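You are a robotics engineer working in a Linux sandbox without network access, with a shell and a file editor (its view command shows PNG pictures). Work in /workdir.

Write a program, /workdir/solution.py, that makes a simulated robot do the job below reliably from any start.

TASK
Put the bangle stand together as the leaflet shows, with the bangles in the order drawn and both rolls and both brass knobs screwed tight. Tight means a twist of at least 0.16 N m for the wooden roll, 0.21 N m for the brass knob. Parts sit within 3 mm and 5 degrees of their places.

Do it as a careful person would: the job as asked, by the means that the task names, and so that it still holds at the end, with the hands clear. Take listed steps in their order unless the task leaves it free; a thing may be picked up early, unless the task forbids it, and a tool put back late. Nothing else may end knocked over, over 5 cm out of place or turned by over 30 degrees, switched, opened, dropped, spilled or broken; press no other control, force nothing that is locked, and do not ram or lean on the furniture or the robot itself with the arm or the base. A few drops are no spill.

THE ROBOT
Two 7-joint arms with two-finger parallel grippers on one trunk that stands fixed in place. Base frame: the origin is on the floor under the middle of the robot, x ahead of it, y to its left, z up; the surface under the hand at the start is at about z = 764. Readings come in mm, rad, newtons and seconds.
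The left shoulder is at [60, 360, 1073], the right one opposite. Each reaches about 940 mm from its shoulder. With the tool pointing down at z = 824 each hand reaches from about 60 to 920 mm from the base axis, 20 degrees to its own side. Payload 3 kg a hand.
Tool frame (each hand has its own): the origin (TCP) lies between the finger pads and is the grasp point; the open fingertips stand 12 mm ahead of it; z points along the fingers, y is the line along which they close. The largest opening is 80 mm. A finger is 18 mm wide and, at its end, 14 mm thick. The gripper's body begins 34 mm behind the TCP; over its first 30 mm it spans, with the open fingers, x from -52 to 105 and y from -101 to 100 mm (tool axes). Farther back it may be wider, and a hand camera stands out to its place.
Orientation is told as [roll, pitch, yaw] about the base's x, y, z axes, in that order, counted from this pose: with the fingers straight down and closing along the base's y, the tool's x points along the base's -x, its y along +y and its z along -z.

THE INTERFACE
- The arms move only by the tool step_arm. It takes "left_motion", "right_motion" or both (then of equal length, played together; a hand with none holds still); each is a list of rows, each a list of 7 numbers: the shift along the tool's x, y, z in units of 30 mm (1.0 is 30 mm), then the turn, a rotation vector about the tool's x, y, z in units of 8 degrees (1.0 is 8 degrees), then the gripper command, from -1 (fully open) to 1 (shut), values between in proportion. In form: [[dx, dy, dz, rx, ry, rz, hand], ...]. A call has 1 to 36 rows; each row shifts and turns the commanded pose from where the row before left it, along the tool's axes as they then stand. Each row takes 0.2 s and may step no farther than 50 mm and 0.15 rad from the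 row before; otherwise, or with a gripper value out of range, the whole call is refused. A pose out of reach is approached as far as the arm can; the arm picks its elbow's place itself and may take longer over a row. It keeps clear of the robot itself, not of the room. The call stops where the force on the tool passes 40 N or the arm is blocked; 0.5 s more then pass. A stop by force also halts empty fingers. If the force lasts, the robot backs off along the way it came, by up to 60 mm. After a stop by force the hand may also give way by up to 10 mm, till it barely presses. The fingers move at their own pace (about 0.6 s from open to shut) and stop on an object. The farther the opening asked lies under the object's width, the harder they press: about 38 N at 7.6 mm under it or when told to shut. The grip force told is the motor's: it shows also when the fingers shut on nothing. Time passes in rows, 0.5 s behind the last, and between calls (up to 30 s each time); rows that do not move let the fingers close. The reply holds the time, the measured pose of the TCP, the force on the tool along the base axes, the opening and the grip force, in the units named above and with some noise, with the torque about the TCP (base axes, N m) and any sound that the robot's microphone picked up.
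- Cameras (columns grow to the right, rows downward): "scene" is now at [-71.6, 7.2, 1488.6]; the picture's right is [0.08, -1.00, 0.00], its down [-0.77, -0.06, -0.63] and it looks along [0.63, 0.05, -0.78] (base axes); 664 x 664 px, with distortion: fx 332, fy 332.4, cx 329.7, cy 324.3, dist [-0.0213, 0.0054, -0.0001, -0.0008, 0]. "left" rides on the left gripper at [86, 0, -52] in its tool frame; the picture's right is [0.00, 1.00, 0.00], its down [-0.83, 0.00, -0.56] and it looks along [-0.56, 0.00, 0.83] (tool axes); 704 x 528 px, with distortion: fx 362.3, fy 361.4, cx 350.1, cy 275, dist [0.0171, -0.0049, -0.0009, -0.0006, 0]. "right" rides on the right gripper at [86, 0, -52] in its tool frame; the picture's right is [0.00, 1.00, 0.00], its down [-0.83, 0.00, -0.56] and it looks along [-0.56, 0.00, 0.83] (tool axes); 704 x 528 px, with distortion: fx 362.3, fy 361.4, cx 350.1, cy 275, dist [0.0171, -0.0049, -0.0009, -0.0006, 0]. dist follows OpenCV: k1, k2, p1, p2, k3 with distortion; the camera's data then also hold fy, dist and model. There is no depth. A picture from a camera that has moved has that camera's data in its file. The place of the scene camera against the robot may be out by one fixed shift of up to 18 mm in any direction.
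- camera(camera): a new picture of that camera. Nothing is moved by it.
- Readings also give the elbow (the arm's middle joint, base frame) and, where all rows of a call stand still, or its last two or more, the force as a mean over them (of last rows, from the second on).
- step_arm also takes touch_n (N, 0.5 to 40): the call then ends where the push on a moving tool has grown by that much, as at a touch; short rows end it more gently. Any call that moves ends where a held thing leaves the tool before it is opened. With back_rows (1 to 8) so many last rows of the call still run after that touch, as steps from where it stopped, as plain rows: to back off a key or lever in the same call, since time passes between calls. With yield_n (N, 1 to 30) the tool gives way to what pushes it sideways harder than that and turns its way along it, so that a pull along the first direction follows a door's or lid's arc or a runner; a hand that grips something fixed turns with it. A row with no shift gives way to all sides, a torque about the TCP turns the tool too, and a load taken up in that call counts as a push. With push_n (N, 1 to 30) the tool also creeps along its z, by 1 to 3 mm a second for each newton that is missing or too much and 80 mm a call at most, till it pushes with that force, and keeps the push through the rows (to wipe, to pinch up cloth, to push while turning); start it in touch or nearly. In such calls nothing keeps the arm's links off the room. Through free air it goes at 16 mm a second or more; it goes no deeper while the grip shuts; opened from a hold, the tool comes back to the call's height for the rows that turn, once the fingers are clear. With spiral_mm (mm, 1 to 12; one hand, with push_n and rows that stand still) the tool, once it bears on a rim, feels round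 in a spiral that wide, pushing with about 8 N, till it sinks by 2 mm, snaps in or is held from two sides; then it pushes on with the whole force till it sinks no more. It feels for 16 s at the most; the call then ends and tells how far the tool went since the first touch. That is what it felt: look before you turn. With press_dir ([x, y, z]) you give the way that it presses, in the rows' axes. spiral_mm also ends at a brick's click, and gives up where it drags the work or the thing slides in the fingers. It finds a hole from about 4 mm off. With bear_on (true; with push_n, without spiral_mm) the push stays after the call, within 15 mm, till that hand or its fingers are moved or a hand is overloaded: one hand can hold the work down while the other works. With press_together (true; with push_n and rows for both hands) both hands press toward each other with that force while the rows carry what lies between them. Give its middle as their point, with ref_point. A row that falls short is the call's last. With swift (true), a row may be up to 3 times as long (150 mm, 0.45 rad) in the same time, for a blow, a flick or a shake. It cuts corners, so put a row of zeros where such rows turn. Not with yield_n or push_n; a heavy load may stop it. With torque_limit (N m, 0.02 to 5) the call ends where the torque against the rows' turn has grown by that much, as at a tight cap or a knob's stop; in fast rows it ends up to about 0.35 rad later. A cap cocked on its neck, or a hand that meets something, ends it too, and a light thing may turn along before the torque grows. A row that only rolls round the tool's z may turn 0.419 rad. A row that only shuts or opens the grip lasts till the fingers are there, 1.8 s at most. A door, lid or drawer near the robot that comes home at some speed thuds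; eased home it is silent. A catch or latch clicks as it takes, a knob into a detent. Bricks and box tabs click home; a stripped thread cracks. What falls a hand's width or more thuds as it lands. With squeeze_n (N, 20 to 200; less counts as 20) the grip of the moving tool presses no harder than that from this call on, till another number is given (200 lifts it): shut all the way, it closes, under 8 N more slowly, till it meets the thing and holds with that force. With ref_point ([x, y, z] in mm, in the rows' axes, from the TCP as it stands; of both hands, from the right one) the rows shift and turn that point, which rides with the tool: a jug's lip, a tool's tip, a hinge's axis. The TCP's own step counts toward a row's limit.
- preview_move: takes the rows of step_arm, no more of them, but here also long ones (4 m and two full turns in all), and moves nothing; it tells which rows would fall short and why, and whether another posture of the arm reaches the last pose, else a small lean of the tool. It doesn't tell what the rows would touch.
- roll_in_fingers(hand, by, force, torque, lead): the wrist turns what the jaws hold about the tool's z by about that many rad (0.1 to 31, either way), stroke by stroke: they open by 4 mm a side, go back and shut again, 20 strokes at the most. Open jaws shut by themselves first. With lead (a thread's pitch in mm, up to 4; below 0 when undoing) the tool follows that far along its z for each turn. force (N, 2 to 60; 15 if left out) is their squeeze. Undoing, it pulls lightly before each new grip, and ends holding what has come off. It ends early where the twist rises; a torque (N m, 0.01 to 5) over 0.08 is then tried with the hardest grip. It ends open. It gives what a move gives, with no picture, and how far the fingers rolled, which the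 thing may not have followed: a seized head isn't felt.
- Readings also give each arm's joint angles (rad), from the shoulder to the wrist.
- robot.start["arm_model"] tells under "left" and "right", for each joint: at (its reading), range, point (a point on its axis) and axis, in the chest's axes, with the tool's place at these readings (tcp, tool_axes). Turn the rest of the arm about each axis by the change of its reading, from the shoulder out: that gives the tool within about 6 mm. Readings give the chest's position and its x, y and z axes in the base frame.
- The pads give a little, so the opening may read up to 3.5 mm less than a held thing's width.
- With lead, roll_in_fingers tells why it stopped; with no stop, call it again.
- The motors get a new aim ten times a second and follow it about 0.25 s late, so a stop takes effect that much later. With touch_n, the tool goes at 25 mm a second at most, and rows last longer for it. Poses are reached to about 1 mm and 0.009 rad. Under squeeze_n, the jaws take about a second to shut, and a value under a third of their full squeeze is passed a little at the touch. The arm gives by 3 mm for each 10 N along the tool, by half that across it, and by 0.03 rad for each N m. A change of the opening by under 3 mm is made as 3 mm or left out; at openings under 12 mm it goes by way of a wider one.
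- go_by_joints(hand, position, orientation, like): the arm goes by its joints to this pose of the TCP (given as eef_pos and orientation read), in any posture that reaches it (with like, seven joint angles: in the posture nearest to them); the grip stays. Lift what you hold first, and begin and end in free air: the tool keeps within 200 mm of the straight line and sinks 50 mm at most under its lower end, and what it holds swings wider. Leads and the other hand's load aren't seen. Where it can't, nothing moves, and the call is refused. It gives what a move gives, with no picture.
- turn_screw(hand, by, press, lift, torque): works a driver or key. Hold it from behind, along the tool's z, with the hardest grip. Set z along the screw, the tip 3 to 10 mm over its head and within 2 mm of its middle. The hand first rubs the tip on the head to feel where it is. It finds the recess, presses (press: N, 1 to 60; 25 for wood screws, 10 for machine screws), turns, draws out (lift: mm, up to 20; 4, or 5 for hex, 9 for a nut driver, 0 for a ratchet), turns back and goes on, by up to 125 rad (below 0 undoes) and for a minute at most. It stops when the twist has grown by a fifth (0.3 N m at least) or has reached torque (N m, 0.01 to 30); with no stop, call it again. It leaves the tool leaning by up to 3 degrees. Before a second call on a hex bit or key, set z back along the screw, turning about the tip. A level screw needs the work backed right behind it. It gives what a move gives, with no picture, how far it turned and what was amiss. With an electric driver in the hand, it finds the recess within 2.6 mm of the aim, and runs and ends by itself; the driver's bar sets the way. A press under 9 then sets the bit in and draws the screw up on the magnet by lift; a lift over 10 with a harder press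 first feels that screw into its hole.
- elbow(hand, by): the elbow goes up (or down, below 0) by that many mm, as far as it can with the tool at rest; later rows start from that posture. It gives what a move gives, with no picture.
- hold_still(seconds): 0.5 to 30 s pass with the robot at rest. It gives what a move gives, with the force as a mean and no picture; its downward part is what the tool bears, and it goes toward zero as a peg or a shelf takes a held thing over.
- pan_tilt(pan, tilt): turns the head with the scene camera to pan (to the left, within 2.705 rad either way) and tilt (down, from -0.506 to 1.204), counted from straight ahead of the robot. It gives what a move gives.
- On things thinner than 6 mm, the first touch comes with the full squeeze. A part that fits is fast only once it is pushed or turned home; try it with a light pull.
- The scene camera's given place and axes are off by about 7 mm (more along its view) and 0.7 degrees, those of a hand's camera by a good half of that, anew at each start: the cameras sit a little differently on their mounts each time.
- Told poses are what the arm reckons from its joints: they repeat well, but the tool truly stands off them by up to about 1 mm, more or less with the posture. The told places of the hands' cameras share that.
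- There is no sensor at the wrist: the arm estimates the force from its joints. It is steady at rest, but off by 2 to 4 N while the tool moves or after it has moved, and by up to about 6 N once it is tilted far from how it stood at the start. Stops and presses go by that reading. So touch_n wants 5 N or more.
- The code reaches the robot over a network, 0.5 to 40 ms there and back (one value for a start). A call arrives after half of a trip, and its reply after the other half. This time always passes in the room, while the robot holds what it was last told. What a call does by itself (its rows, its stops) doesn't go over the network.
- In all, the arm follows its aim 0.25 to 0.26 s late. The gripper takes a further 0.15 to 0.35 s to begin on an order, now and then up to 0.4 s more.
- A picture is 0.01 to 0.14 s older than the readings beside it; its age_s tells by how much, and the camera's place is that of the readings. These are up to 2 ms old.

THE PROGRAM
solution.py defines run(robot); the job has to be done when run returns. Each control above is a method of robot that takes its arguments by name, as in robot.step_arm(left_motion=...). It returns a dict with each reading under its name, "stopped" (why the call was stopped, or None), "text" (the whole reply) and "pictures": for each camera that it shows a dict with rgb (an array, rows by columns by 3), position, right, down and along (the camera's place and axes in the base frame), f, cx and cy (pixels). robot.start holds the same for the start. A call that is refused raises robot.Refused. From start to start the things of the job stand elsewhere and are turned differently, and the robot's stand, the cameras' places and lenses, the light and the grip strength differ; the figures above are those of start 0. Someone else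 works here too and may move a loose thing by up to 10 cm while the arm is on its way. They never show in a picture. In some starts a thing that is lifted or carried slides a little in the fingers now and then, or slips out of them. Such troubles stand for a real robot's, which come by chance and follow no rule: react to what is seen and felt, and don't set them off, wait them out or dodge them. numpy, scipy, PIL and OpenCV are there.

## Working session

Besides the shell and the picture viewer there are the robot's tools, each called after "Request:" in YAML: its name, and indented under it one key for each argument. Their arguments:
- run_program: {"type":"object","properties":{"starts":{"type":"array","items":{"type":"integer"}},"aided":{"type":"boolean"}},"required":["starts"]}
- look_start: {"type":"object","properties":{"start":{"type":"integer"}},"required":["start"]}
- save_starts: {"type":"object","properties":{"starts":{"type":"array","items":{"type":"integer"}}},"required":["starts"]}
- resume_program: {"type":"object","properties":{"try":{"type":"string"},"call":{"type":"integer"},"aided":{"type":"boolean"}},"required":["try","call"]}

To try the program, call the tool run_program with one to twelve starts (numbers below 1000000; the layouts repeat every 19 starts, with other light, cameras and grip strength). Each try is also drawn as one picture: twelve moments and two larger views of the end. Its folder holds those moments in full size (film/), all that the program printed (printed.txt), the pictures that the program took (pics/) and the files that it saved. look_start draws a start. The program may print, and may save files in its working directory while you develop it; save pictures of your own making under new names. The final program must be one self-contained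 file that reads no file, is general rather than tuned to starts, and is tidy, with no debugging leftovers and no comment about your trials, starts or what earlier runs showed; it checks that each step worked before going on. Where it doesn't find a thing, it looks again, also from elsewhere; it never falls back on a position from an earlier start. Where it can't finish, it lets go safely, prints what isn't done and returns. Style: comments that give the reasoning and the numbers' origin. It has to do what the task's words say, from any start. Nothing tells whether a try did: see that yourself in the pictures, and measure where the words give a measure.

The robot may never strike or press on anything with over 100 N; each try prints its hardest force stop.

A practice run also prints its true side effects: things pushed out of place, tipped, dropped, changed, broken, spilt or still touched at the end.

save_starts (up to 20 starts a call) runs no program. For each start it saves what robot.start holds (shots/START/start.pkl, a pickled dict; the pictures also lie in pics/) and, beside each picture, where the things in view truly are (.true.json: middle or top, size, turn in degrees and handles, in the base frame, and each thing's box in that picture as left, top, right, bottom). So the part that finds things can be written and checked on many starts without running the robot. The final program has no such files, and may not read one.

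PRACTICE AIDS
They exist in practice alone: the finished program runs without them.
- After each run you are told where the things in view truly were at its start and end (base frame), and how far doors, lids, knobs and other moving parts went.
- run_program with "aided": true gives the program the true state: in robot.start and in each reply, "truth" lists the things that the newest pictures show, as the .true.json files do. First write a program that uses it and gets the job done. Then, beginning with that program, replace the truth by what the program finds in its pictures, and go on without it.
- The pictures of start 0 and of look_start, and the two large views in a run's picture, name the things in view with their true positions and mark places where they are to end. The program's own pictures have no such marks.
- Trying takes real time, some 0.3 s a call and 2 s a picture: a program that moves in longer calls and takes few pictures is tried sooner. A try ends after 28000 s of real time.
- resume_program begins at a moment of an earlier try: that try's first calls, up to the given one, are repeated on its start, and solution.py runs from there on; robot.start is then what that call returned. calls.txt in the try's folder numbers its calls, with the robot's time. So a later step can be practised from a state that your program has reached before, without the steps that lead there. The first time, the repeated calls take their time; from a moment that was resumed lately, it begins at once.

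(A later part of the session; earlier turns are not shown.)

```bash
cd /workdir/dev && cat c_fit.py d_see.py
```

```text
# ---------------------------------------------------------------- fitting shapes to pictures

# A map of all of the table that the arms reach.
CELL = 2
MAP_CORNER = np.array([140, -720])
MAP_POINTS = np.dstack([*np.mgrid[MAP_CORNER[0]:1200:CELL, MAP_CORNER[1]:720:CELL],
                        np.full((530, 720), TABLE_Z)]).astype(np.float32)


class View:
    """A picture with its camera (x right, y down, z along the view) and the hand that it shows."""

    # Changes of hue count double: shadows and wood grain are mostly changes of brightness.
    OPPONENT = np.float32([[1 / 3, 1 / 3, 1 / 3], [1.5, -1.5, 0], [0, 1.5, -1.5]])

    def __init__(self, hand, picture, camera, tool, gap):
        self.hand, self.lens = hand, picture
        self.camera, self.tool, self.gap = camera, tool, gap
        self.rgb = cv2.GaussianBlur(np.float32(picture['rgb']), (0, 0), 0.7)
        self.tone = cv2.transform(np.log(self.rgb + 12), self.OPPONENT)
        self.fingers = Shape(mirrored(FINGER, gap))
        # What rides with the camera and hides things from it, as (shape, pose, margin).
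        self.riding = [(self.fingers, tool, 1.5)]

    def project(self, points):
        seen = (points - self.camera[:3, 3]) @ self.camera[:3, :3]
        depth = np.maximum(seen[..., 2], 1)
        x, y = np.clip(seen[..., 0] / depth, -3, 3), np.clip(seen[..., 1] / depth, -3, 3)
        k1, k2, p1, p2, _ = self.lens['dist']
        r2 = np.minimum(x * x + y * y, 2.5)
        radial = 1 + k1 * r2 + k2 * r2 * r2
        u = x * radial + 2 * p1 * x * y + p2 * (r2 + 2 * x * x)
        v = y * radial + 2 * p2 * x * y + p1 * (r2 + 2 * y * y)
        return np.stack([self.lens['cx'] + self.lens['f'] * u, self.lens['cy'] + self.lens['fy'] * v], -1)

    def inside(self, pixels, border=4):
        return ((pixels > border) & (pixels < np.array(self.rgb.shape[1::-1]) - 1 - border)).all(-1)

    def open_to(self, points, others):
        """Which points are in the picture and behind none of the others."""
        clear = self.inside(self.project(points))
        for shape, frame, margin in others:
            back = inverse(frame)
            clear &= ~shape.hides(apply(back, points), apply(back, self.camera[:3, 3]), margin)
        return clear

    def from_above(self, image):
        """The image laid on the table's map, and where on the map it shows the table."""
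        pixels = self.project(MAP_POINTS)
        shown = np.ones(self.rgb.shape[:2], np.float32)
        for solid in self.fingers.solids:
            cv2.fillConvexPoly(shown, cv2.convexHull(np.int32(self.project(apply(self.tool, solid)))), 0)
        shown = cv2.erode(shown, np.ones((13, 13)))
        ahead = (MAP_POINTS - self.camera[:3, 3]) @ self.camera[:3, 2] > 0
        # Blur first, as a cell of the map covers several pixels of a close picture.
        blur = 0.4 * CELL * self.lens['f'] / (self.camera[2, 3] - TABLE_Z)
        return (sample(cv2.GaussianBlur(image, (0, 0), blur), pixels),
                ahead & self.inside(pixels) & (sample(shown, pixels) > 0.5))

    def grain(self):
        """For each cell of the map: cosine and sine of twice an edge's direction, and 1 if it is seen."""
        tone, shown = self.from_above(self.tone)
        dx, dy = np.gradient(tone, axis=(0, 1))
        energy = (dx * dx + dy * dy).sum(2) + 0.04 ** 2
        field = np.dstack([(dy * dy - dx * dx).sum(2) / energy, -2 * (dx * dy).sum(2) / energy, np.ones_like(energy)])
        field[[0, -1]] = field[:, [0, -1]] = 0
        return np.float32(cv2.GaussianBlur(field * shown[..., None], (0, 0), 1.0))


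def sample(image, pixels):
    return cv2.remap(image, np.float32(pixels), None, cv2.INTER_LINEAR, borderMode=cv2.BORDER_REPLICATE)


def edges_seen(shape, frame, view, others):
    """Points about 5 pixels apart on the edges that the view should show, and their directions."""
    eye = apply(inverse(frame), view.camera[:3, 3])
    points, directions = shape.edges(eye, 5 * np.linalg.norm(eye - shape.middle) / view.lens['f'])
    points, directions = apply(frame, points), directions @ frame[:3, :3].T
    shown = view.open_to(points, others)
    return points[shown], directions[shown]


def edge_evidence(points, directions, view, pivot, reach):
    """Searches the picture across each edge point, up to the reach (pixels) to either side.

    Gives the offsets and strengths (0 to 1) of the steps found there, and how far each point
    goes across its edge for a small shift and turn of the thing about the pivot.
    """
    pixels = view.project(points)
    flow = view.project(points[:, None] + 0.01 * np.eye(3)) - pixels[:, None]
    tangent = np.einsum('nk,nkj->nj', directions, flow)
    tangent /= np.linalg.norm(tangent, axis=1, keepdims=True) + 1e-12
    normal = tangent[:, ::-1] * [1, -1]
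    by_shift = np.einsum('nkj,nj->nk', flow, normal) / 0.01
    slope = np.c_[by_shift, np.cross(points - pivot, by_shift)]

    offsets = np.arange(-reach - 2, reach + 3.)
    line = pixels[:, None] + offsets[:, None] * normal[:, None]
    tones = [sample(view.tone, line + side * tangent[:, None]) for side in (-2, -1, 0, 1, 2)]
    profile = np.mean(tones, 0)
    step = np.linalg.norm(profile[:, 2:] - profile[:, :-2], axis=2) / 2
    lengthwise = np.linalg.norm(tones[0] + tones[1] - tones[3] - tones[4], axis=2)[:, 2:-2] / 6
    before, here, after = step[:, :-2], step[:, 1:-1], step[:, 2:]
    peak = (here > before) & (here >= after)
    # A step of 3 % a pixel is twice the pictures' grain; an edge that runs aslant is another edge.
    strength = peak * here ** 2 / (here ** 2 + 0.03 ** 2 + 6 * lengthwise ** 2)
    # On a logarithmic scale a blurred edge seems shifted to its dark side; adding the brightness undoes that.
    logs = np.log(step + 1e-4)
    bend = np.maximum(2 * logs[:, 1:-1] - logs[:, :-2] - logs[:, 2:], 0.15)
    between = peak * (logs[:, 2:] - logs[:, :-2] + profile[:, 3:-1, 0] - profile[:, 1:-3, 0]) / (2 * bend)
    best = np.argsort(-strength, axis=1)[:, :max(4, reach)]
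    return np.take_along_axis(offsets[2:-2] + between, best, 1), np.take_along_axis(strength, best, 1), slope


def best_change(offsets, strengths, slope, home, blur, tries):
    """The change of the pose that lays most edge points on steps of the picture.

    The slope is per unit of the expected error, and home is the change back to the expected pose.
    """
    def agreement(changes, width):
        miss = offsets - (changes @ slope.T)[..., None]
        return strengths * np.exp(-0.5 * (miss / width) ** 2)

    def merit(changes, width):
        return agreement(changes, width).max(2).mean(1) - 0.008 * ((changes - home) ** 2).sum(1)

    changes = np.zeros((1, 6))
    if tries:
        drawn = np.vstack([changes, home + np.random.default_rng(0).normal(size=(tries, 6))])
        changes = drawn[np.argsort(-merit(np.float32(drawn), blur))[:12]]
    for width in np.geomspace(blur, 0.8, 10):
        weights = agreement(changes, width)
        weights /= weights.sum(2, keepdims=True) + 0.15
        # Neighbouring points err alike, so about eight of them count as one measurement.
        normal = np.einsum('cn,ni,nj->cij', weights.sum(2), slope, slope) / (8 * width ** 2) + np.eye(6)
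        pull = (weights * offsets).sum(2) @ slope / (8 * width ** 2) + home
        changes = np.linalg.solve(normal, pull[..., None])[..., 0]
    best = changes[np.argmax(merit(changes, 1.0))]
    return best, agreement(best[None], 1.0).max(2)[0]


def fit(shape, guess, views, error, axes=None, others=(), fingers=True):
    """Fits a shape's pose to the views. Gives the pose and the share of its edges that were found.

    The error is that expected of the guess: three shifts and three turns (degrees) along the axes.
    """
    axes = np.eye(3) if axes is None else axes[:3, :3]
    scale = np.kron(np.eye(2), axes) * (np.array(error) * [1, 1, 1, DEG, DEG, DEG])
    frame, total, score = guess, np.zeros(6), 0
    pivot = apply(guess, shape.middle)
    for tries in (1500, 300, 0):
        reach = 4
        seen = [(view, *edges_seen(shape, frame, view, [*others, *view.riding * fingers]))
                for view in views]
        seen = [each for each in seen if len(each[1]) > 8]
        if sum(len(points) for _, points, _ in seen) < 20:
            return frame, 0
        middle = apply(frame, shape.middle)
        if tries:
            spread = max(np.linalg.norm(edge_evidence(p[::4], d[::4], view, middle, 1)[2] @ scale, axis=1).mean()
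                         for view, p, d in seen)
            reach = int(np.clip(2.5 * spread * (1 if tries > 1000 else 0.3), 5, 45))
        found = [edge_evidence(points, directions, view, middle, reach) for view, points, directions in seen]
        offsets, strengths, slope = [np.float32(np.vstack(each)) for each in zip(*found)]
        thin = slice(None, None, 1 + len(slope) // 150 if tries else 1)
        change, agreed = best_change(offsets[thin], strengths[thin], (slope @ scale)[thin], -total,
                                     max(1.2, reach / 8), tries)
        total = total + change
        step = scale @ total
        frame = pose(pivot + step[:3], step[3:]) @ pose(-pivot) @ guess
        score = agreed.mean()
    return frame, score


def likely_poses(shape, stances, views, low, high, count):
    """Slides the shape over the table between two corners, in each stance, and gives the best places."""
    step, tile = 4, 40
    xs, ys = np.arange(low[0], high[0], step), np.arange(low[1], high[1], step)
    sums = np.zeros((len(stances), len(xs), len(ys), 2), np.float32)
    for view, i, j in itertools.product(views, range(0, len(xs), tile), range(0, len(ys), tile)):
        # Within one tile the camera sees nearly the same edges of the shape.
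        eye, x, y = view.camera[:3, 3], xs[i:i + tile], ys[j:j + tile]
        centre = np.array([x.mean(), y.mean(), TABLE_Z + BOARD_HEIGHT / 2])
        if not view.inside(view.project(centre), -150):
            continue
        for total, stance in zip(sums, stances):
            frame = shifted(stance, centre)
            points, directions = shape.edges(apply(inverse(frame), eye), np.ptp(shape.corners, axis=0).max() / 10)
            rays, directions = apply(frame, points) - eye, directions @ frame[:3, :3].T
            rays, directions = rays[rays[:, 2] < -30], directions[rays[:, 2] < -30]
            angle = 2 * heading((directions - rays * directions[:, 2:] / rays[:, 2:]).T)
            stretch = (TABLE_Z - eye[2]) / rays[:, 2:]
            rows, columns = [np.int32((eye[k] + (rays[:, k, None] + line - centre[k]) * stretch - MAP_CORNER[k]) / CELL
                                      + 0.5).clip(0, MAP_POINTS.shape[k] - 1) for k, line in enumerate((x, y))]
            met = view.grain.reshape(-1, 3).take(rows[:, :, None] * MAP_POINTS.shape[1] + columns[:, None], axis=0)
            weights = np.zeros((len(rays), 3, 2), np.float32)
            weights[:, 0, 0], weights[:, 1, 0], weights[:, 2, 1] = np.cos(angle), np.sin(angle), 1
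            total[i:i + tile, j:j + tile] += np.tensordot(met, weights, ([0, 3], [0, 1])) / max(len(rays), 1)
    scores = sums[..., 0] / (sums[..., 1] + 0.5)
    peaks = np.argwhere((scores > 0.05) & (scores == maximum_filter(scores, (3, 7, 7))))
    peaks = peaks[np.argsort(-scores[tuple(peaks.T)])[:count]]
    return [shifted(stances[k], (xs[i], ys[j], 0)) for k, i, j in peaks]


def true_mount(view):
    """The camera's pose on the hand, from where it sees the fingers. Gives it with the fit's score."""
    shape = Shape([], mirrored(FINGER_EDGES, view.gap))
    # The camera may sit up to 7 mm and 0.6 degrees off its drawing.
    frame, _ = max((fit(shape, view.tool @ pose(offset), [view], (2, 2, 2, 0.3, 0.3, 0.3), view.tool, fingers=False)
                    for offset in box(*[(-4, 0, 4)] * 3)), key=lambda result: result[1])
    frame, score = fit(shape, pose(frame[:3, 3], view.tool[:3, :3]), [view], (3, 3, 3, 0.3, 0.3, 0.3), view.tool,
                       fingers=False)
    return inverse(frame) @ view.camera, score


# ---------------------------------------------------------------- what is on the table

def yaws(start, stop, step, stance=np.eye(4)):
    return [pose(turn=angle * DEG * Z) @ stance for angle in np.arange(start, stop, step)]


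def on_its_side(radius, middle):
    return pose(radius * Z, 90 * DEG * Y) @ pose(-middle * Z)


# For each kind: the ways it can rest, and how many places the search proposes.
STANCES = {
    'board': (yaws(-12, 12, 1), 10),
    'leaflet': (yaws(-20, 21, 2), 40),
    'base': (yaws(-90, 90, 6), 12),
    'bar': (yaws(-90, 90, 6), 30),
    'bangle': ([np.eye(4)], 16),
    'knob': ([np.eye(4)] + yaws(0, 360, 30, on_its_side(KNOB_RADIUS, KNOB_HEIGHT / 2)), 60),
    'roll': ([np.eye(4)] + yaws(0, 360, 10, on_its_side(ROLL_RADIUS, ROLL_BODY / 2)), 200),
}
KIT = {'bar': 1, 'bangle': 6, 'knob': 2, 'roll': 2}

# Hues (see View.tone) less that of the kit's board, which cancels light and colour cast, and their spreads.
HUES = {
    'base': ((0.02, -0.28), (0.35, 0.2)), 'bar': ((0.06, -0.26), (0.4, 0.22)),
    'roll': ((-0.08, -0.04), (0.15, 0.2)), 'knob': ((0.06, 0.92), (0.25, 0.45)),
    'red bangle': ((1.2, -0.2), (0.7, 0.4)), 'blue bangle': ((-0.65, -1.2), (0.45, 0.55)),
    'yellow bangle': ((0.03, 1.5), (0.35, 1.0)), 'white bangle': ((-0.23, -0.33), (0.2, 0.2)),
    'green bangle': ((-1.0, 0.15), (0.6, 0.6)), 'purple bangle': ((0.4, -1.4), (0.4, 0.6)),
}
# True things show 0.4 to 0.85 of their edges, chance likenesses of the right hue a third at most.
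SEEN = 0.34


class Part:
    def __init__(self, kind, frame):
        self.kind, self.name, self.frame, self.shape = kind, kind, frame, SHAPES[kind]

    @property
    def middle(self):
        body = self.shape.solids[0]
        return apply(self.frame, (body.min(0) + body.max(0)) / 2)

    @property
    def cloud(self):
        return apply(self.frame, self.shape.skin)

    @property
    def occluder(self):
        return self.shape, self.frame, 1.0

    def covers(self, points, margin=0):
        """Which points lie over or under the board or the base."""
        corner = BASE_CORNER if self.kind == 'base' else 0
        beyond = np.abs(apply(inverse(self.frame), points) - self.shape.middle) - (self.shape.high - self.shape.low) / 2
        return np.linalg.norm((beyond - margin + corner)[..., :2].clip(0), axis=-1) <= corner

    def overlaps(self, others):
        return any(np.linalg.norm(self.cloud[:, :2] - other.middle[:2], axis=1).min() < 6
                   or np.linalg.norm(self.middle[:2] - other.middle[:2]) < 20 for other in others)


class Room:
    """What is known of the table: the board, the leaflet, the stand so far, loose parts and clutter."""

    def __init__(self):
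        self.board = self.leaflet = self.base = None
        # The last part on the stand is pending as long as it is not yet checked or tight.
        self.built, self.loose, self.pending = [], [], None
        self.clutter = np.zeros((0, 3))
        self.board_hue = {}

    def things(self, without=None):
        return [part for part in (self.leaflet, self.base, *self.built, *self.loose) if part and part is not without]

    def ground(self, points, margin=0):
        """The height of the table, the board or the base under each point."""
        heights = np.full(np.shape(points)[:-1], float(TABLE_Z))
        for part, thickness in ((self.board, BOARD_HEIGHT), (self.base, BASE_HEIGHT)):
            if part:
                heights += thickness * part.covers(points, margin)
        return heights

    def move_stand(self, frame):
        change = frame @ inverse(self.base.frame)
        for part in (self.base, *self.built):
            part.frame = change @ part.frame

    def fit_finished(self, kinds, guess, views, error):
        """Fits the stand's finished parts of some kinds as one thing. Gives the base's pose and the score."""
        fitted = [part for part in (self.base, *self.built) if part.kind in kinds and part is not self.pending]
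        change = guess @ inverse(self.base.frame)
        others = [(part.shape, change @ part.frame, 1) for part in self.built if part not in fitted]
        return fit(stand_shape(tuple(part.kind for part in fitted)), guess, views, error, others=others)

    def fit_stand(self, guess, views, shift):
        """Fits the stand as standing level on the board. Gives the base's pose and the score."""
        # The base looks the same after half a turn; it has not been turned that far.
        turn = wrapped(2 * heading(guess[:3, 0]) - 2 * heading(self.base.frame[:3, 0])) / 2 + heading(self.base.frame[:3, 0])
        guess = pose([*guess[:2, 3], TABLE_Z + BOARD_HEIGHT], turn * Z)
        frame, score = self.fit_finished(('base', 'roll', 'bar'), guess, views, (shift, shift, 0.7, 0.15, 0.15, shift))
        if len(self.built) > 2 and score > SEEN:
            # The rolls are what further parts go on, so they have the last word.
            finer, share = self.fit_finished(('roll',), frame, views, (1, 1, 0.5, 0.1, 0.1, 0.5))
            frame = finer if share > SEEN else frame
        return frame, score

    def occluders(self, part):
        return [other.occluder for other in self.things(part)
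                if other is self.leaflet or np.linalg.norm(other.middle - part.middle) < 170]

    def name_by_hue(self, part, views):
        """Names the part after the hue that it shows most, and gives that hue's share."""
        core = apply(part.frame, part.shape.core)
        leaflet = [self.leaflet.occluder] if self.leaflet else []
        pixels = [view.project(core[view.open_to(core, [(view.fingers, view.tool, 2), *leaflet])]) for view in views]
        hues = [sample(view.tone, shown[None])[0, :, 1:] - self.board_hue[view.hand]
                for view, shown in zip(views, pixels) if len(shown)]
        if not hues:
            return 0
        shares = {name: (np.linalg.norm((np.vstack(hues) - hue) / spread, axis=1) < 1).mean()
                  for name, (hue, spread) in HUES.items() if name.endswith(part.kind)}
        # Every bangle is white where it gleams, so any colour outweighs white.
        part.name = max(shares, key=lambda name: shares[name] * (0.25 if 'white' in name else 1))
        return shares[part.name] * (2 if part.kind == 'bangle' else 1)

    def rests(self, part):
        """The part's pose when it lies level on what is under its middle and, at an edge, when it has tipped over that."""
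        axis, middle = part.frame[:3, 2], part.middle
        level = np.sign(axis[2]) * Z if abs(axis[2]) > 0.7 else unit(axis * [1, 1, 0])
        frame = pose(turn=np.arccos(min(axis @ level, 1)) * unit(np.cross(axis, level))) @ shifted(part.frame, -middle)
        spokes = apply(frame, part.shape.skin)
        poses = [shifted(frame, [*middle[:2], self.ground(middle) - spokes[:, 2].min()])]
        if self.ground(middle + spokes).max() > self.ground(middle):
            # The edges of board and base run along the board's axes. The part tips until its middle is lowest.
            tips = np.array([angle * DEG * edge for angle in range(-40, 41) for edge in self.board.frame.T[:2, :3]])
            points = middle + spokes @ Rotation.from_rotvec(tips).as_matrix().transpose(0, 2, 1)
            lifts = (self.ground(points) - points[..., 2]).max(1)
            best = np.argmin(lifts + np.linalg.norm(tips, axis=1))
            poses.append(pose(middle + lifts[best] * Z, tips[best]) @ frame)
        return poses

    def refine(self, part, views, shift, turn):
        """Fits a loose part as resting on the ground or, if that is clearly better, as propped on something."""
        others = self.occluders(part)

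        def fit_at_rest(guess):
            fits = []
            for way, rest in enumerate(self.rests(Part(part.kind, guess))):
                fits.append(fit(part.shape, rest, views, (shift, shift, 0.7, 0.3, 0.3, turn), others=others))
                if way:
                    # How far a part tips depends on where it lies.
                    rest = self.rests(Part(part.kind, fits[-1][0]))[-1]
                    fits.append(fit(part.shape, rest, views, (2, 2, 0.7, 1, 1, turn), others=others))
            return max(fits, key=lambda result: result[1])

        frame, score = fit_at_rest(part.frame)
        if part.kind == 'knob' or part.kind == 'roll' and lean(frame) > 1:
            # A knob may lie on its dome, and from afar a roll looks much the same from either end.
            over, better = fit_at_rest(frame @ pose(part.shape.solids[0][:, 2].max() * Z, np.pi * Y))
            if better > score + 0.12 * frame[2, 2].round():
                part.frame, frame, score = over, over, better
        if score > 0.25:
            for guess in (raised(frame, 3), part.frame):
                tilted, better = fit(part.shape, guess, views, (shift, shift, 4, 7, 7, turn), others=others)
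                if better > score + 0.15:
                    frame, score = tilted, better - 0.15
        part.frame = frame
        return score

    def search(self, kind, views, low, high):
        """The things of one kind between two corners of the table, the best seen first."""
        stances, count = STANCES[kind]
        plain, found = kind in ('board', 'leaflet'), []
        leaflet = [self.leaflet.occluder] if self.leaflet and not plain else []
        for guess in likely_poses(SHAPES[kind], stances, views, low, high, count):
            part = Part(kind, raised(guess, TABLE_Z if plain else self.ground(guess[:3, 3])))
            if plain:
                part.frame, score = fit(part.shape, part.frame, views, (7, 7, 0.7, 0.3, 0.3, 1.5))
            elif part.overlaps(self.loose) or self.name_by_hue(part, views) < 0.2:
                continue
            else:
                score = self.refine(part, views, 4, 6) * (self.name_by_hue(part, views) > 0.35)
            # A few straight edges at the border of a picture or of the leaflet prove little.
            shown = np.any([view.open_to(part.cloud[::10], leaflet) for view in views], 0).mean()
            unusual = kind == 'knob' and lean(part.frame) > 1
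            found.append((score * min(1, shown / (0.4 if plain else 0.9)) - 0.12 * unusual, part))
        best = []
        for score, part in sorted(found, key=lambda each: -each[0]):
            alike = [other for other in best + self.built if other.name == part.name]
            if score > SEEN and not (alike and kind == 'bangle') and not part.overlaps(alike + best + self.loose):
                best.append(part)
        return best

    def take_in(self, views):
        """Finds everything anew in views that cover the table. Tells whether board and base are there."""
        self.loose = []
        if self.board:
            frame, score = fit(self.board.shape, self.board.frame, views, (3, 3, 0.7, 0.1, 0.1, 0.5))
            self.board = Part('board', frame) if score > SEEN else None
        self.board = self.board or next(iter(self.search('board', views, (380, -350), (950, 350))), None)
        if not self.board:
            return False
        for view in views:
            # The views disagree by a millimetre or two; the board's edges bring them together.
            seen, score = fit(self.board.shape, self.board.frame, [view], (2, 2, 1, 0.15, 0.15, 0.2))
            if score > SEEN:
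                view.camera = self.board.frame @ inverse(seen) @ view.camera
        for hand in {view.hand for view in views} - set(self.board_hue):
            tones = [sample(view.tone, pixels[None])[0, view.inside(pixels)] for view in views
                     for pixels in [view.project(self.board.cloud[::50])] if view.hand == hand]
            self.board_hue[hand] = np.median(np.vstack(tones), 0)[1:]
        centre = self.board.middle[:2]
        low, high = np.maximum(centre - (380, 520), MAP_CORNER), centre + (350, 520)
        self.leaflet, *_ = self.search('leaflet', views, centre + (120, -300), centre + (400, 300)) + [self.leaflet]

        self.base = self.base or Part('base', self.board.frame)
        stances, count = STANCES['base']
        guesses = likely_poses(self.base.shape, stances, views, centre - BOARD_HALF, centre + BOARD_HALF, count)
        fits = [self.fit_stand(guess, views, 4) for guess in [self.base.frame, *guesses]]
        frame, score = max(((frame, score * (self.name_by_hue(Part('base', frame), views) > 0.3)) for frame, score in fits),
                           key=lambda result: result[1])
        if score < SEEN:
            return False
        self.move_stand(frame)
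        for kind, count in KIT.items():
            count -= sum(part.kind == kind for part in self.built)
            if count:
                self.loose += self.search(kind, views, low, high)[:count]
        self.find_clutter(views)
        return True

    def find_clutter(self, views):
        """Marks the cells of the map where no view shows bare cloth and no known thing is in the way."""
        cells = MAP_POINTS[::3, ::3]
        on_board = self.board.covers(cells, 15)
        rim = self.board.covers(cells, 90) & ~on_board
        bare, seen = on_board.copy(), np.zeros_like(on_board)
        for view in views:
            tone, shown = [layer[::3, ::3] for layer in view.from_above(view.tone)]
            hidden = np.zeros(view.rgb.shape[:2], np.float32)
            for part in self.things():
                cv2.fillConvexPoly(hidden, cv2.convexHull(np.int32(view.project(part.cloud))), 1)
            shown &= view.from_above(hidden)[0][::3, ::3] < 0.01
            if (shown & rim).sum() > 100:
                # Shadows darken the cloth by up to a half but hardly change its hue.
                off = tone - np.median(tone[shown & rim], 0)
                tolerance = 0.17 + 0.15 * np.minimum(off[..., 0], 0)
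                bare |= shown & (off[..., 0] > -0.7) & (np.linalg.norm(off[..., 1:], axis=2) < tolerance)
                seen |= shown
        # Thin lines and spots under 50 mm are the cloth's pattern.
        marked = cv2.morphologyEx(np.uint8(seen & ~bare), cv2.MORPH_OPEN, np.ones((3, 3)))
        _, labels, boxes, _ = cv2.connectedComponentsWithStats(cv2.morphologyEx(marked, cv2.MORPH_CLOSE, np.ones((3, 3))))
        marked = (labels > 0) & (boxes[labels, 2:4].max(2) * 3 * CELL > 50)
        # Tools and cloths stand about 60 mm high; farther out stand boxes and racks.
        far = ~self.board.covers(cells, np.array([320, 170, 0]))
        self.clutter = np.vstack([cells[marked] + height * Z for height in (10, 27, 44, 60)]
                                 + [cells[marked & far][::4] + height * Z for height in range(90, 260, 30)])

    def obstacles(self, without=None):
        return np.float32(np.vstack([self.clutter] + [part.cloud for part in self.things(without)]))
```

```bash
cd /workdir/dev && cat e_arm.py f_plan.py
```

```text
# ---------------------------------------------------------------- the arms

DOWN = pose(turn=np.diag([-1, 1, -1]))


def pointing_down(position, yaw=0, pitch=0):
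    """A pose of the tool. At yaw 0 its camera is on the robot's side; pitch raises the camera."""
    return pose(position, yaw * Z) @ pose(turn=pitch * Y) @ DOWN


def ramp(value, start, end):
    """A cost that is 0 up to the start and 1 at the end."""
    return max(0, (value - start) / (end - start)) ** 2


def opening_for(width):
    return min(80, width + 11)


class Trouble(Exception):
    """A step did not work as it should."""


class Arm:
    def __init__(self, robot, name):
        self.robot, self.name = robot, name
        self.side = 1 if name == 'left' else -1
        self.shoulder = np.array([60, 360 * self.side, 1073])
        self.rest = pointing_down((330, 480 * self.side, 1080))
        self.read(robot.start)
        # Rows count from the commanded pose, which is not told; the aim keeps track of it.
        self.aim, self.opening = self.tool, 80
        self.mount = None
        # The part in the fingers, its pose in the tool's frame, and the grip that took it.
        self.held = self.hold = self.taken = None

    def read(self, reply):
        turn = Rotation.from_euler('xyz', reply[f'{self.name}_orientation']).as_matrix()
        self.tool = pose(reply[f'{self.name}_eef_pos'], turn) @ DOWN
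        self.gap = reply[f'{self.name}_finger_gap']
        self.squeeze = reply[f'{self.name}_gripper_force']
        self.torque = reply[f'{self.name}_torque'][2]

    def split(self, tool):
        """A pose's swing from straight down, its yaw, and the wrist's roll from the middle of its range."""
        swing = np.arccos(np.clip(-tool[2, 2], -1, 1)) * unit(np.cross(-Z, tool[:3, 2]))
        yaw = heading(pose(turn=-swing)[:3, :3] @ tool[:3, 1]) - np.pi / 2
        outward = unit((tool[:3, 3] - self.shoulder) * [1, 1, 0])
        # The last joint turns 2.86 rad either way from 45 degrees; a swing to the side uses some of that.
        middle = heading(outward) - self.side * 45 * DEG - 1.2 * swing @ outward
        return swing, middle + wrapped(yaw - middle), wrapped(yaw - middle)

    def upright(self, position, roll):
        """The pose straight down with the wrist rolled that far from the middle of its range."""
        return pointing_down(position, roll - self.split(pointing_down(position))[2])

    def strain(self, tool):
        """How awkward a pose is: 0 is easy, about 1 is near a limit. The lengths are the arm model's."""
        upper, fore, offset, hand = 327, 393, 88, 207
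        z = tool[:3, 2]
        reach = tool[:3, 3] - hand * z - self.shoulder
        wrist = reach - offset * unit(reach - (reach @ z) * z)
        length = np.linalg.norm(wrist)
        if not 220 < length < 713:
            return np.inf
        # With the elbow up the forearm slopes down; the wrist bends back from it by 0.57 rad at most.
        slope = (np.arcsin(-wrist[2] / length) + 12 * DEG
                 + np.arccos((length ** 2 + fore ** 2 - upper ** 2) / (2 * length * fore)))
        back = slope - np.arctan2(-z[2], z @ unit(wrist * [1, 1, 0]))
        roll = abs(self.split(tool)[2])
        if back > 0.5 or roll > 2.7:
            return np.inf
        return ramp(length, 640, 713) + ramp(back, -0.25, 0.4) + ramp(roll, 1.0, 2.7)

    def path(self, start, goal, step=40, turn=0.14):
        """Poses along the straight line to the goal, turning the way that the wrist allows."""
        a, b = [np.r_[tool[:3, 3], swing, yaw] for tool in (start, goal) for swing, yaw, _ in [self.split(tool)]]
        angle = np.hypot(np.linalg.norm((b - a)[3:6]), (b - a)[6])
        # Swing and yaw can add up to a little more than their hypotenuse, so the rows keep a reserve.
        if np.linalg.norm(a[3:6]) + np.linalg.norm(b[3:6]) > 0.1:
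            angle *= 1.25
        count = int(max(np.linalg.norm((b - a)[:3]) / step, angle / turn)) + 1
        return [pose(v[:3], v[3:6]) @ pointing_down((0, 0, 0), v[6]) for v in np.linspace(a, b, count + 1)[1:]]

    def rows(self, poses):
        steps = [inverse(a) @ b for a, b in zip([self.aim, *poses], poses)]
        return {f'{self.name}_motion': [
            np.r_[step[:3, 3] / 30, rotation_vector(step) / (8 * DEG), 1 - self.opening / 40].round(6).tolist()
            for step in steps]}

    def reaches(self, corners):
        """Asks the robot whether the arm can go from where it is through these poses."""
        poses = [each for a, b in zip([self.aim, *corners], corners) for each in self.path(a, b, 500, 0.8)]
        try:
            return 'fall short' not in self.robot.preview_move(**self.rows(poses))['text']
        except self.robot.Refused:
            return False

    def play(self, poses, **options):
        """Moves through the poses, one to a row. Gives the reason if the robot stopped early."""
        for first in range(0, len(poses), 36):
            batch = poses[first:first + 36]
            try:
                reply = self.robot.step_arm(**self.rows(batch), **options)
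            except self.robot.Refused as refusal:
                raise Trouble(f'a move was refused ({refusal})')
            self.read(reply)
            self.aim = self.tool if reply['stopped'] or 'push_n' in options else batch[-1]
            if self.held and not self.holds(self.taken.width):
                lost, self.held = self.held, None
                raise Trouble(f'the {lost.name} slipped out of the fingers')
            if reply['stopped']:
                return reply['stopped']
        return None

    def go(self, goal):
        """Moves through free air."""
        for _ in range(3):
            stop = self.play(self.path(self.aim, goal, 30 if self.held else 45))
            if stop:
                raise Trouble(f'the {self.name} arm was stopped on its way ({stop})')
            distance, angle = mismatch(self.tool, goal)
            if distance < 2 and angle < 0.015:
                return
            self.aim = self.tool
        if distance > 6 or angle > 0.05:
            raise Trouble(f'the {self.name} arm fell short of a pose')

    def settle(self, goal):
        """Goes to a near pose and adds what is still missing to the aim, as the joints stick by about 1 mm."""
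        self.go(goal)
        for _ in range(4):
            distance, angle = mismatch(self.tool, goal)
            if apart(self.tool, goal) < 0.5 and distance < 1.2 and angle < 0.008:
                return
            # The joints jump a little as they come free, so two thirds of the error are enough.
            missing = inverse(self.tool) @ goal
            self.play(self.path(self.aim, self.aim @ pose(0.65 * missing[:3, 3], 0.65 * rotation_vector(missing))))

    def lower(self, by):
        """Goes straight down, slowly, and stops at a touch. Gives the way that was left."""
        goal = raised(self.aim, -by)
        stop = self.play(self.path(self.aim, goal, 4), touch_n=8)
        return self.tool[2, 3] - goal[2, 3] if stop else 0

    def fingers(self, opening):
        self.opening = opening
        self.play([self.aim])

    def wait(self):
        self.play([self.aim] * 4)

    def holds(self, width):
        return self.squeeze > 4 and -4.5 < self.gap - width < 3

    def grip(self, width):
        """Closes the fingers with their full force; tells whether they have a thing of that width."""
        self.fingers(max(0, width - 12))
        if not self.holds(width):
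            self.wait()
        return self.holds(width)

    def release(self, width):
        self.held = None
        self.fingers(opening_for(width))

    def rolled(self, angle, step):
        """Poses that roll the tool about its own z: clockwise, seen from behind, for an angle above 0."""
        return [self.aim @ pose(turn=each * Z) for each in np.linspace(0, angle, int(abs(angle) / step) + 2)[1:]]

    def look(self):
        """A picture from the hand's camera, taken when the arm has come to rest."""
        self.play([self.aim])
        picture = self.robot.camera(camera=self.name)['pictures'][self.name]
        if self.mount is None:
            mount, score = true_mount(View(self.name, picture, self.tool @ CAMERA_MOUNT, self.tool, self.gap))
            if score < 0.55:
                raise Trouble(f'the {self.name} camera does not make out its fingers')
            self.mount = mount
        return View(self.name, picture, self.tool @ self.mount, self.tool, self.gap)


# ---------------------------------------------------------------- planning grips and ways

# For each kind: its width between the fingers, and the heights over its underside at which the TCP
# may take it. The first is for fitting it: the fingertips stay 3 mm over the underside of flat
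# parts, and the palm 5 mm over the roll's stud.
WIDTH = {'roll': 42, 'bangle': 59, 'bar': 32, 'knob': 28}
GRIP_HEIGHTS = {'roll': (60, 48, 36, 24, 12), 'bangle': (15,), 'bar': (15,), 'knob': (15.5, 7)}
HOVER = 80
# To slide a part, the fingertips press on it this far apart.
PRESS_GAP = 12

# The tool's pose, the part's pose in the closed hand, the opening before, the width held, and
# whether the part can be put on the stand in this grip.
Grip = collections.namedtuple('Grip', 'tool hold opening width fitting')
# The part goes on to the stand, unless it is to be set down in a stance or slid along by a shift.
Plan = collections.namedtuple('Plan', 'arm part grip stance shift', defaults=(None, None))


def box_distance(points, boxes):
    """How near the points come to any of these boxes (below 0: how deep one is inside)."""
    low, high = np.float32(boxes.min(1)), np.float32(boxes.max(1))
    points = points[((points > low.min(0) - 25) & (points < high.max(0) + 25)).all(1)]
    if not len(points):
        return 25
    outside = np.maximum(low - points[:, None], points[:, None] - high)
    return min(25, (np.linalg.norm(outside.clip(0), axis=2) + np.minimum(outside.max(2), 0)).min())


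def cheapest(options, extra):
    """Gives (cost, option) in the order of cost plus extra cost, reckoning the extra only where needed."""
    waiting = []
    for number, (cost, option) in enumerate(sorted(options, key=lambda each: each[0]) + [(np.inf, None)]):
        while waiting and waiting[0][0] <= cost:
            yield heapq.heappop(waiting)[::2]
        if cost == np.inf:
            return
        total = cost + extra(option)
        if total < np.inf:
            heapq.heappush(waiting, (total, number, option))


class Planner:
    """Finds grips and ways for one part among everything else that is in the room now."""

    def __init__(self, room, part=None, points=None):
        self.room, self.part = room, part
        self.points = room.obstacles(part) if points is None else points

    def near(self, frame, radius):
        return self.points[np.linalg.norm(self.points[:, :2] - np.float32(frame[:2, 3]), axis=1) < radius]

    def headroom(self, tool, boxes):
        corners = apply(tool, boxes.reshape(-1, 3))
        return (corners[:, 2] - self.room.ground(corners, 3)).min()

    def crowding(self, tool, opening, frame=None):
        """The cost of the open hand coming straight down to a pose, round the part if that lies at a frame."""
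        boxes, others, least = hand_boxes(opening), self.near(tool, 300), 25
        if self.headroom(tool, boxes) < 2:
            return np.inf
        for rise in (0, 12, 28, 50, HOVER):
            back = inverse(raised(tool, rise))
            least = min(least, box_distance(apply(back, others), boxes))
            if least < 1 or frame is not None and box_distance(apply(back @ frame, self.part.shape.skin), boxes) < 0.5:
                return np.inf
        return ramp(-least, -15, -3)

    def plain_grips(self):
        """(cost, the tool's pose, the width, whether it is the fitting grip) with the part between the pads."""
        kind, frame = self.part.kind, self.part.frame
        axis = frame[:3, 2]
        lying = abs(axis[2]) < 0.7
        if kind == 'bar':
            anchors = [(y, spin) for y in (0, -30, 30, -60, 60) for spin in (90, 270)]
        else:
            # The spins are counted so that two of them close the fingers level round a lying part.
            level = heading(np.cross(Z, axis) @ frame[:3, :3]) / DEG if lying else 0
            anchors = [(0, level + spin) for spin in range(0, 360, 15)]
        for (y, spin), pitch, height in itertools.product(anchors, range(-165, 181, 15), GRIP_HEIGHTS[kind]):
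            # The nearer the middle a part is taken, the less it swings in the fingers.
            off_middle = abs(y) / 100 + lying * abs(height - self.part.shape.middle[2] + 3) / 60
            yield (off_middle, frame @ pointing_down((0, y, height), spin * DEG, pitch * DEG), WIDTH[kind],
                   (y, pitch, height) == (0, 0, GRIP_HEIGHTS[kind][0]) and not lying)
        if kind == 'roll' and lying:
            # In a tight place a roll can be taken by its stud, 3 mm from its end face ...
            for (_, spin), pitch in itertools.product(anchors, (-90, 90)):
                yield 1.5, frame @ pointing_down((0, 0, ROLL_BODY + 12), spin * DEG, pitch * DEG), 2 * STUD_RADIUS, False
            # ... or by its two ends, the fingertips stopping 2 mm short of the stud.
            for half, pitch in itertools.product((0, np.pi), range(-60, 61, 15)):
                tool = pointing_down(self.part.middle, heading(axis) + np.pi / 2 + half, pitch * DEG)
                yield 2, tool @ pose(-(14 + STUD_RADIUS) * Z), ROLL_BODY, False

    def grips(self):
        """(cost, Grip) for all ways to take the part that keep the fingertips off the ground."""
        for cost, tool, width, fitting in self.plain_grips():
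            tilt, sideways = np.arccos(np.clip(-tool[2, 2], -1, 1)), abs(tool[2, 1])
            if tilt > (62 if self.part.kind in ('roll', 'knob') else 35) * DEG or sideways > 0.35:
                continue
            opening = opening_for(width)
            lift = max(0, 2.5 - self.headroom(tool, hand_boxes(opening)[:2]))
            if lift < 5:
                cost, tool = cost + lift / 4 + 3 * sideways + tilt / 2, raised(tool, lift)
                hold = inverse(tool) @ self.part.frame
                yield cost, Grip(tool, hold, opening, width, fitting)
                # A hand that stands aside with its fingers wide open draws the part out of a tight place.
                for aside in (opening - 80, 80 - opening) if opening < 60 else ():
                    yield cost + 1.5, Grip(tool @ pose(aside / 2 * Y), hold, 80, width, fitting)

    def picks(self, arms, extra):
        """(cost, (arm, grip)) for the grips that fit, cheapest first; extra(arm, grip) adds to the cost."""
        options = []
        for (cost, grip), arm in itertools.product(self.grips(), arms):
            total, hover = cost + extra(arm, grip), raised(grip.tool, HOVER)
            if total < np.inf:
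                distance, angle = mismatch(arm.tool, hover)
                way = min(distance, 100) / 400 + angle / 12
                options.append((total + way + max(arm.strain(grip.tool), arm.strain(hover)), (arm, grip)))
        return cheapest(options, lambda option: self.crowding(option[1].tool, option[1].opening, self.part.frame))

    def spots(self, arms, seat, stance):
        """(cost, frame) for setting the part down in a stance so that it can be taken on to its seat."""
        board, shape = self.room.board, self.part.shape
        tree = cKDTree(self.points[:, :2])
        # The board is known to be bare and level, and so is the strip of table just before it.
        places = apply(board.frame, box([*range(-135, 140, 15), -215, -235], range(-330, 331, 15), (0,)))
        places[:, 2] = self.room.ground(places)
        free = tree.query(places[:, :2])[0]
        costs = (np.exp(-(free - 45) / 15) + 0.3 * ~board.covers(places)
                 + np.linalg.norm(places - seat[:3, 3], axis=1) / 400)
        chosen = []
        for cost, place in sorted(zip(costs, places), key=lambda each: each[0]):
            if len(chosen) < 14 and all(np.linalg.norm(place - other) > 44 for _, other in chosen):
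                chosen.append((cost, place))
        stance = shifted(stance, -apply(stance, shape.middle) * [1, 1, 0])
        stance = raised(stance, -apply(stance, shape.corners)[:, 2].min())
        upright = lean(stance) < 0.7
        # A lying part is taken next at 45 degrees over its top end, an upright one from above.
        height = GRIP_HEIGHTS[self.part.kind][0 if upright else 1] * Z
        opening, spots = opening_for(WIDTH[self.part.kind]), []
        for (cost, place), yaw in itertools.product(chosen, range(0, 360, 15)):
            frame = pose(place, yaw * DEG * Z) @ stance
            cloud = apply(frame, shape.skin[::4])
            if tree.query(cloud[:, :2])[0].min() < 10 or np.ptp(self.room.ground(cloud, 4) + self.room.ground(cloud, -4)):
                continue
            at = apply(frame, height)
            if upright:
                then = min(arm.strain(arm.upright(at, 0)) + arm.strain(arm.upright(seat[:3, 3] + 40 * Z, 0)) for arm in arms)
            else:
                tool = pointing_down(at, heading(frame[:3, 2]), 45 * DEG)
                then = min(arm.strain(tool) for arm in arms) + min(self.crowding(tool, opening), 3)
            spots.append((cost + min(then, 5), frame))
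        return spots

    def places(self, arm, hold, width, spots):
        """(cost, the tool's pose) for setting the held part down at one of the spots, cheapest first."""
        # A round part is the same at any spin, so it is laid down with the side up that the hand is on.
        back = inverse(hold @ pose(turn=heading(hold[2, :3]) * Z * (self.part.kind != 'bar')))
        tools = [(cost, frame @ back) for cost, frame in spots]
        options = [(cost + max(arm.strain(tool), arm.strain(raised(tool, HOVER))), tool)
                   for cost, tool in tools if tool[2, 2] < -0.4]
        return cheapest(options, lambda tool: self.crowding(tool, opening_for(width)))

    def shifts(self, arms):
        """(cost, shift) for sliding the bar to where it can be gripped, cheapest first."""
        frame, corners = self.part.frame, box(*zip(self.part.shape.low, self.part.shape.high))[None]
        others = self.near(frame, 300)

        def gap(shift):
            return box_distance(apply(inverse(shifted(frame, shift)), others), corners)

        def then(shift):
            moved = Part(self.part.kind, shifted(frame, shift))
            if (min(gap(shift * share) for share in np.linspace(0.1, 1, 10)) < min(5, gap(0) - 1)
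                    or (self.room.ground(moved.middle + box((-25, 25), (-25, 25), (0,)))
                        .max() != self.room.ground(self.part.middle))):
                return np.inf
            picks = Planner(self.room, moved, self.points).picks(arms, lambda _, grip: 0.5 * (not grip.fitting))
            return next(picks, [np.inf])[0]

        return cheapest([(length / 60, length * frame[:3, :3] @ [np.cos(angle), np.sin(angle), 0] * [1, 1, 0])
                         for length in (30, 60, 100, 150) for angle in np.arange(0, 360, 22.5) * DEG], then)

    def presses(self, arms, shift):
        """(cost, (arm, grip)) for setting the fingertips on the bar's top and going along by a shift."""
        options, fingers = [], hand_boxes(PRESS_GAP)[:2].reshape(-1, 3)
        for y, yaw, pitch in itertools.product((0, -30, 30, -73, 73), range(0, 360, 30), (0, -15, 15, -30, 30)):
            # The fingers' lowest edge starts 2 mm over the bar.
            tool = pointing_down((0, 0, 0), yaw * DEG, pitch * DEG)
            corners = apply(tool, fingers)
            edge = corners[corners[:, 2] < corners[:, 2].min() + 0.1].mean(0)
            tool = shifted(tool, apply(self.part.frame, (0, y, BAR_HEIGHT + 2)) - edge)
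            options += [(abs(y) / 150 + abs(pitch) / 100 + max(arm.strain(tool), arm.strain(shifted(tool, shift))),
                         (arm, Grip(tool, None, PRESS_GAP, None, False))) for arm in arms]
        return cheapest(options, lambda option: sum(
            self.crowding(shifted(option[1].tool, share * shift), PRESS_GAP, shifted(self.part.frame, share * shift))
            for share in np.linspace(0, 1, 6)) / 3)

    def way(self, arm, start, goal, hold=None):
        """The corners of the lowest way from start to goal that passes 15 mm clear of everything."""
        boxes = hand_boxes(arm.opening if hold is None else arm.taken.width)
        bodies = [(np.eye(4), boxes)]
        if hold is not None:
            bodies.append((hold, box(*zip(self.part.shape.low, self.part.shape.high))[None]))

        def clear(tool):
            return all(box_distance(apply(inverse(tool @ offset), self.near(tool, 330)), corners) > 15
                       and self.headroom(tool @ offset, corners) > 15 for offset, corners in bodies)

        if np.less(mismatch(start, goal), (12, 0.15)).all():
            return [goal]
        for height in range(int(min(start[2, 3], goal[2, 3])), 1120, 12):
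            corners = [raised(tool, max(0, height - tool[2, 3])) for tool in (start, goal)]
            if all(clear(tool) for tool in arm.path(*corners, 20, 0.2)[:-1]):
                break
        return [corner for corner, tool in zip(corners, (start, goal)) if corner[2, 3] > tool[2, 3] + 1] + [goal]
```

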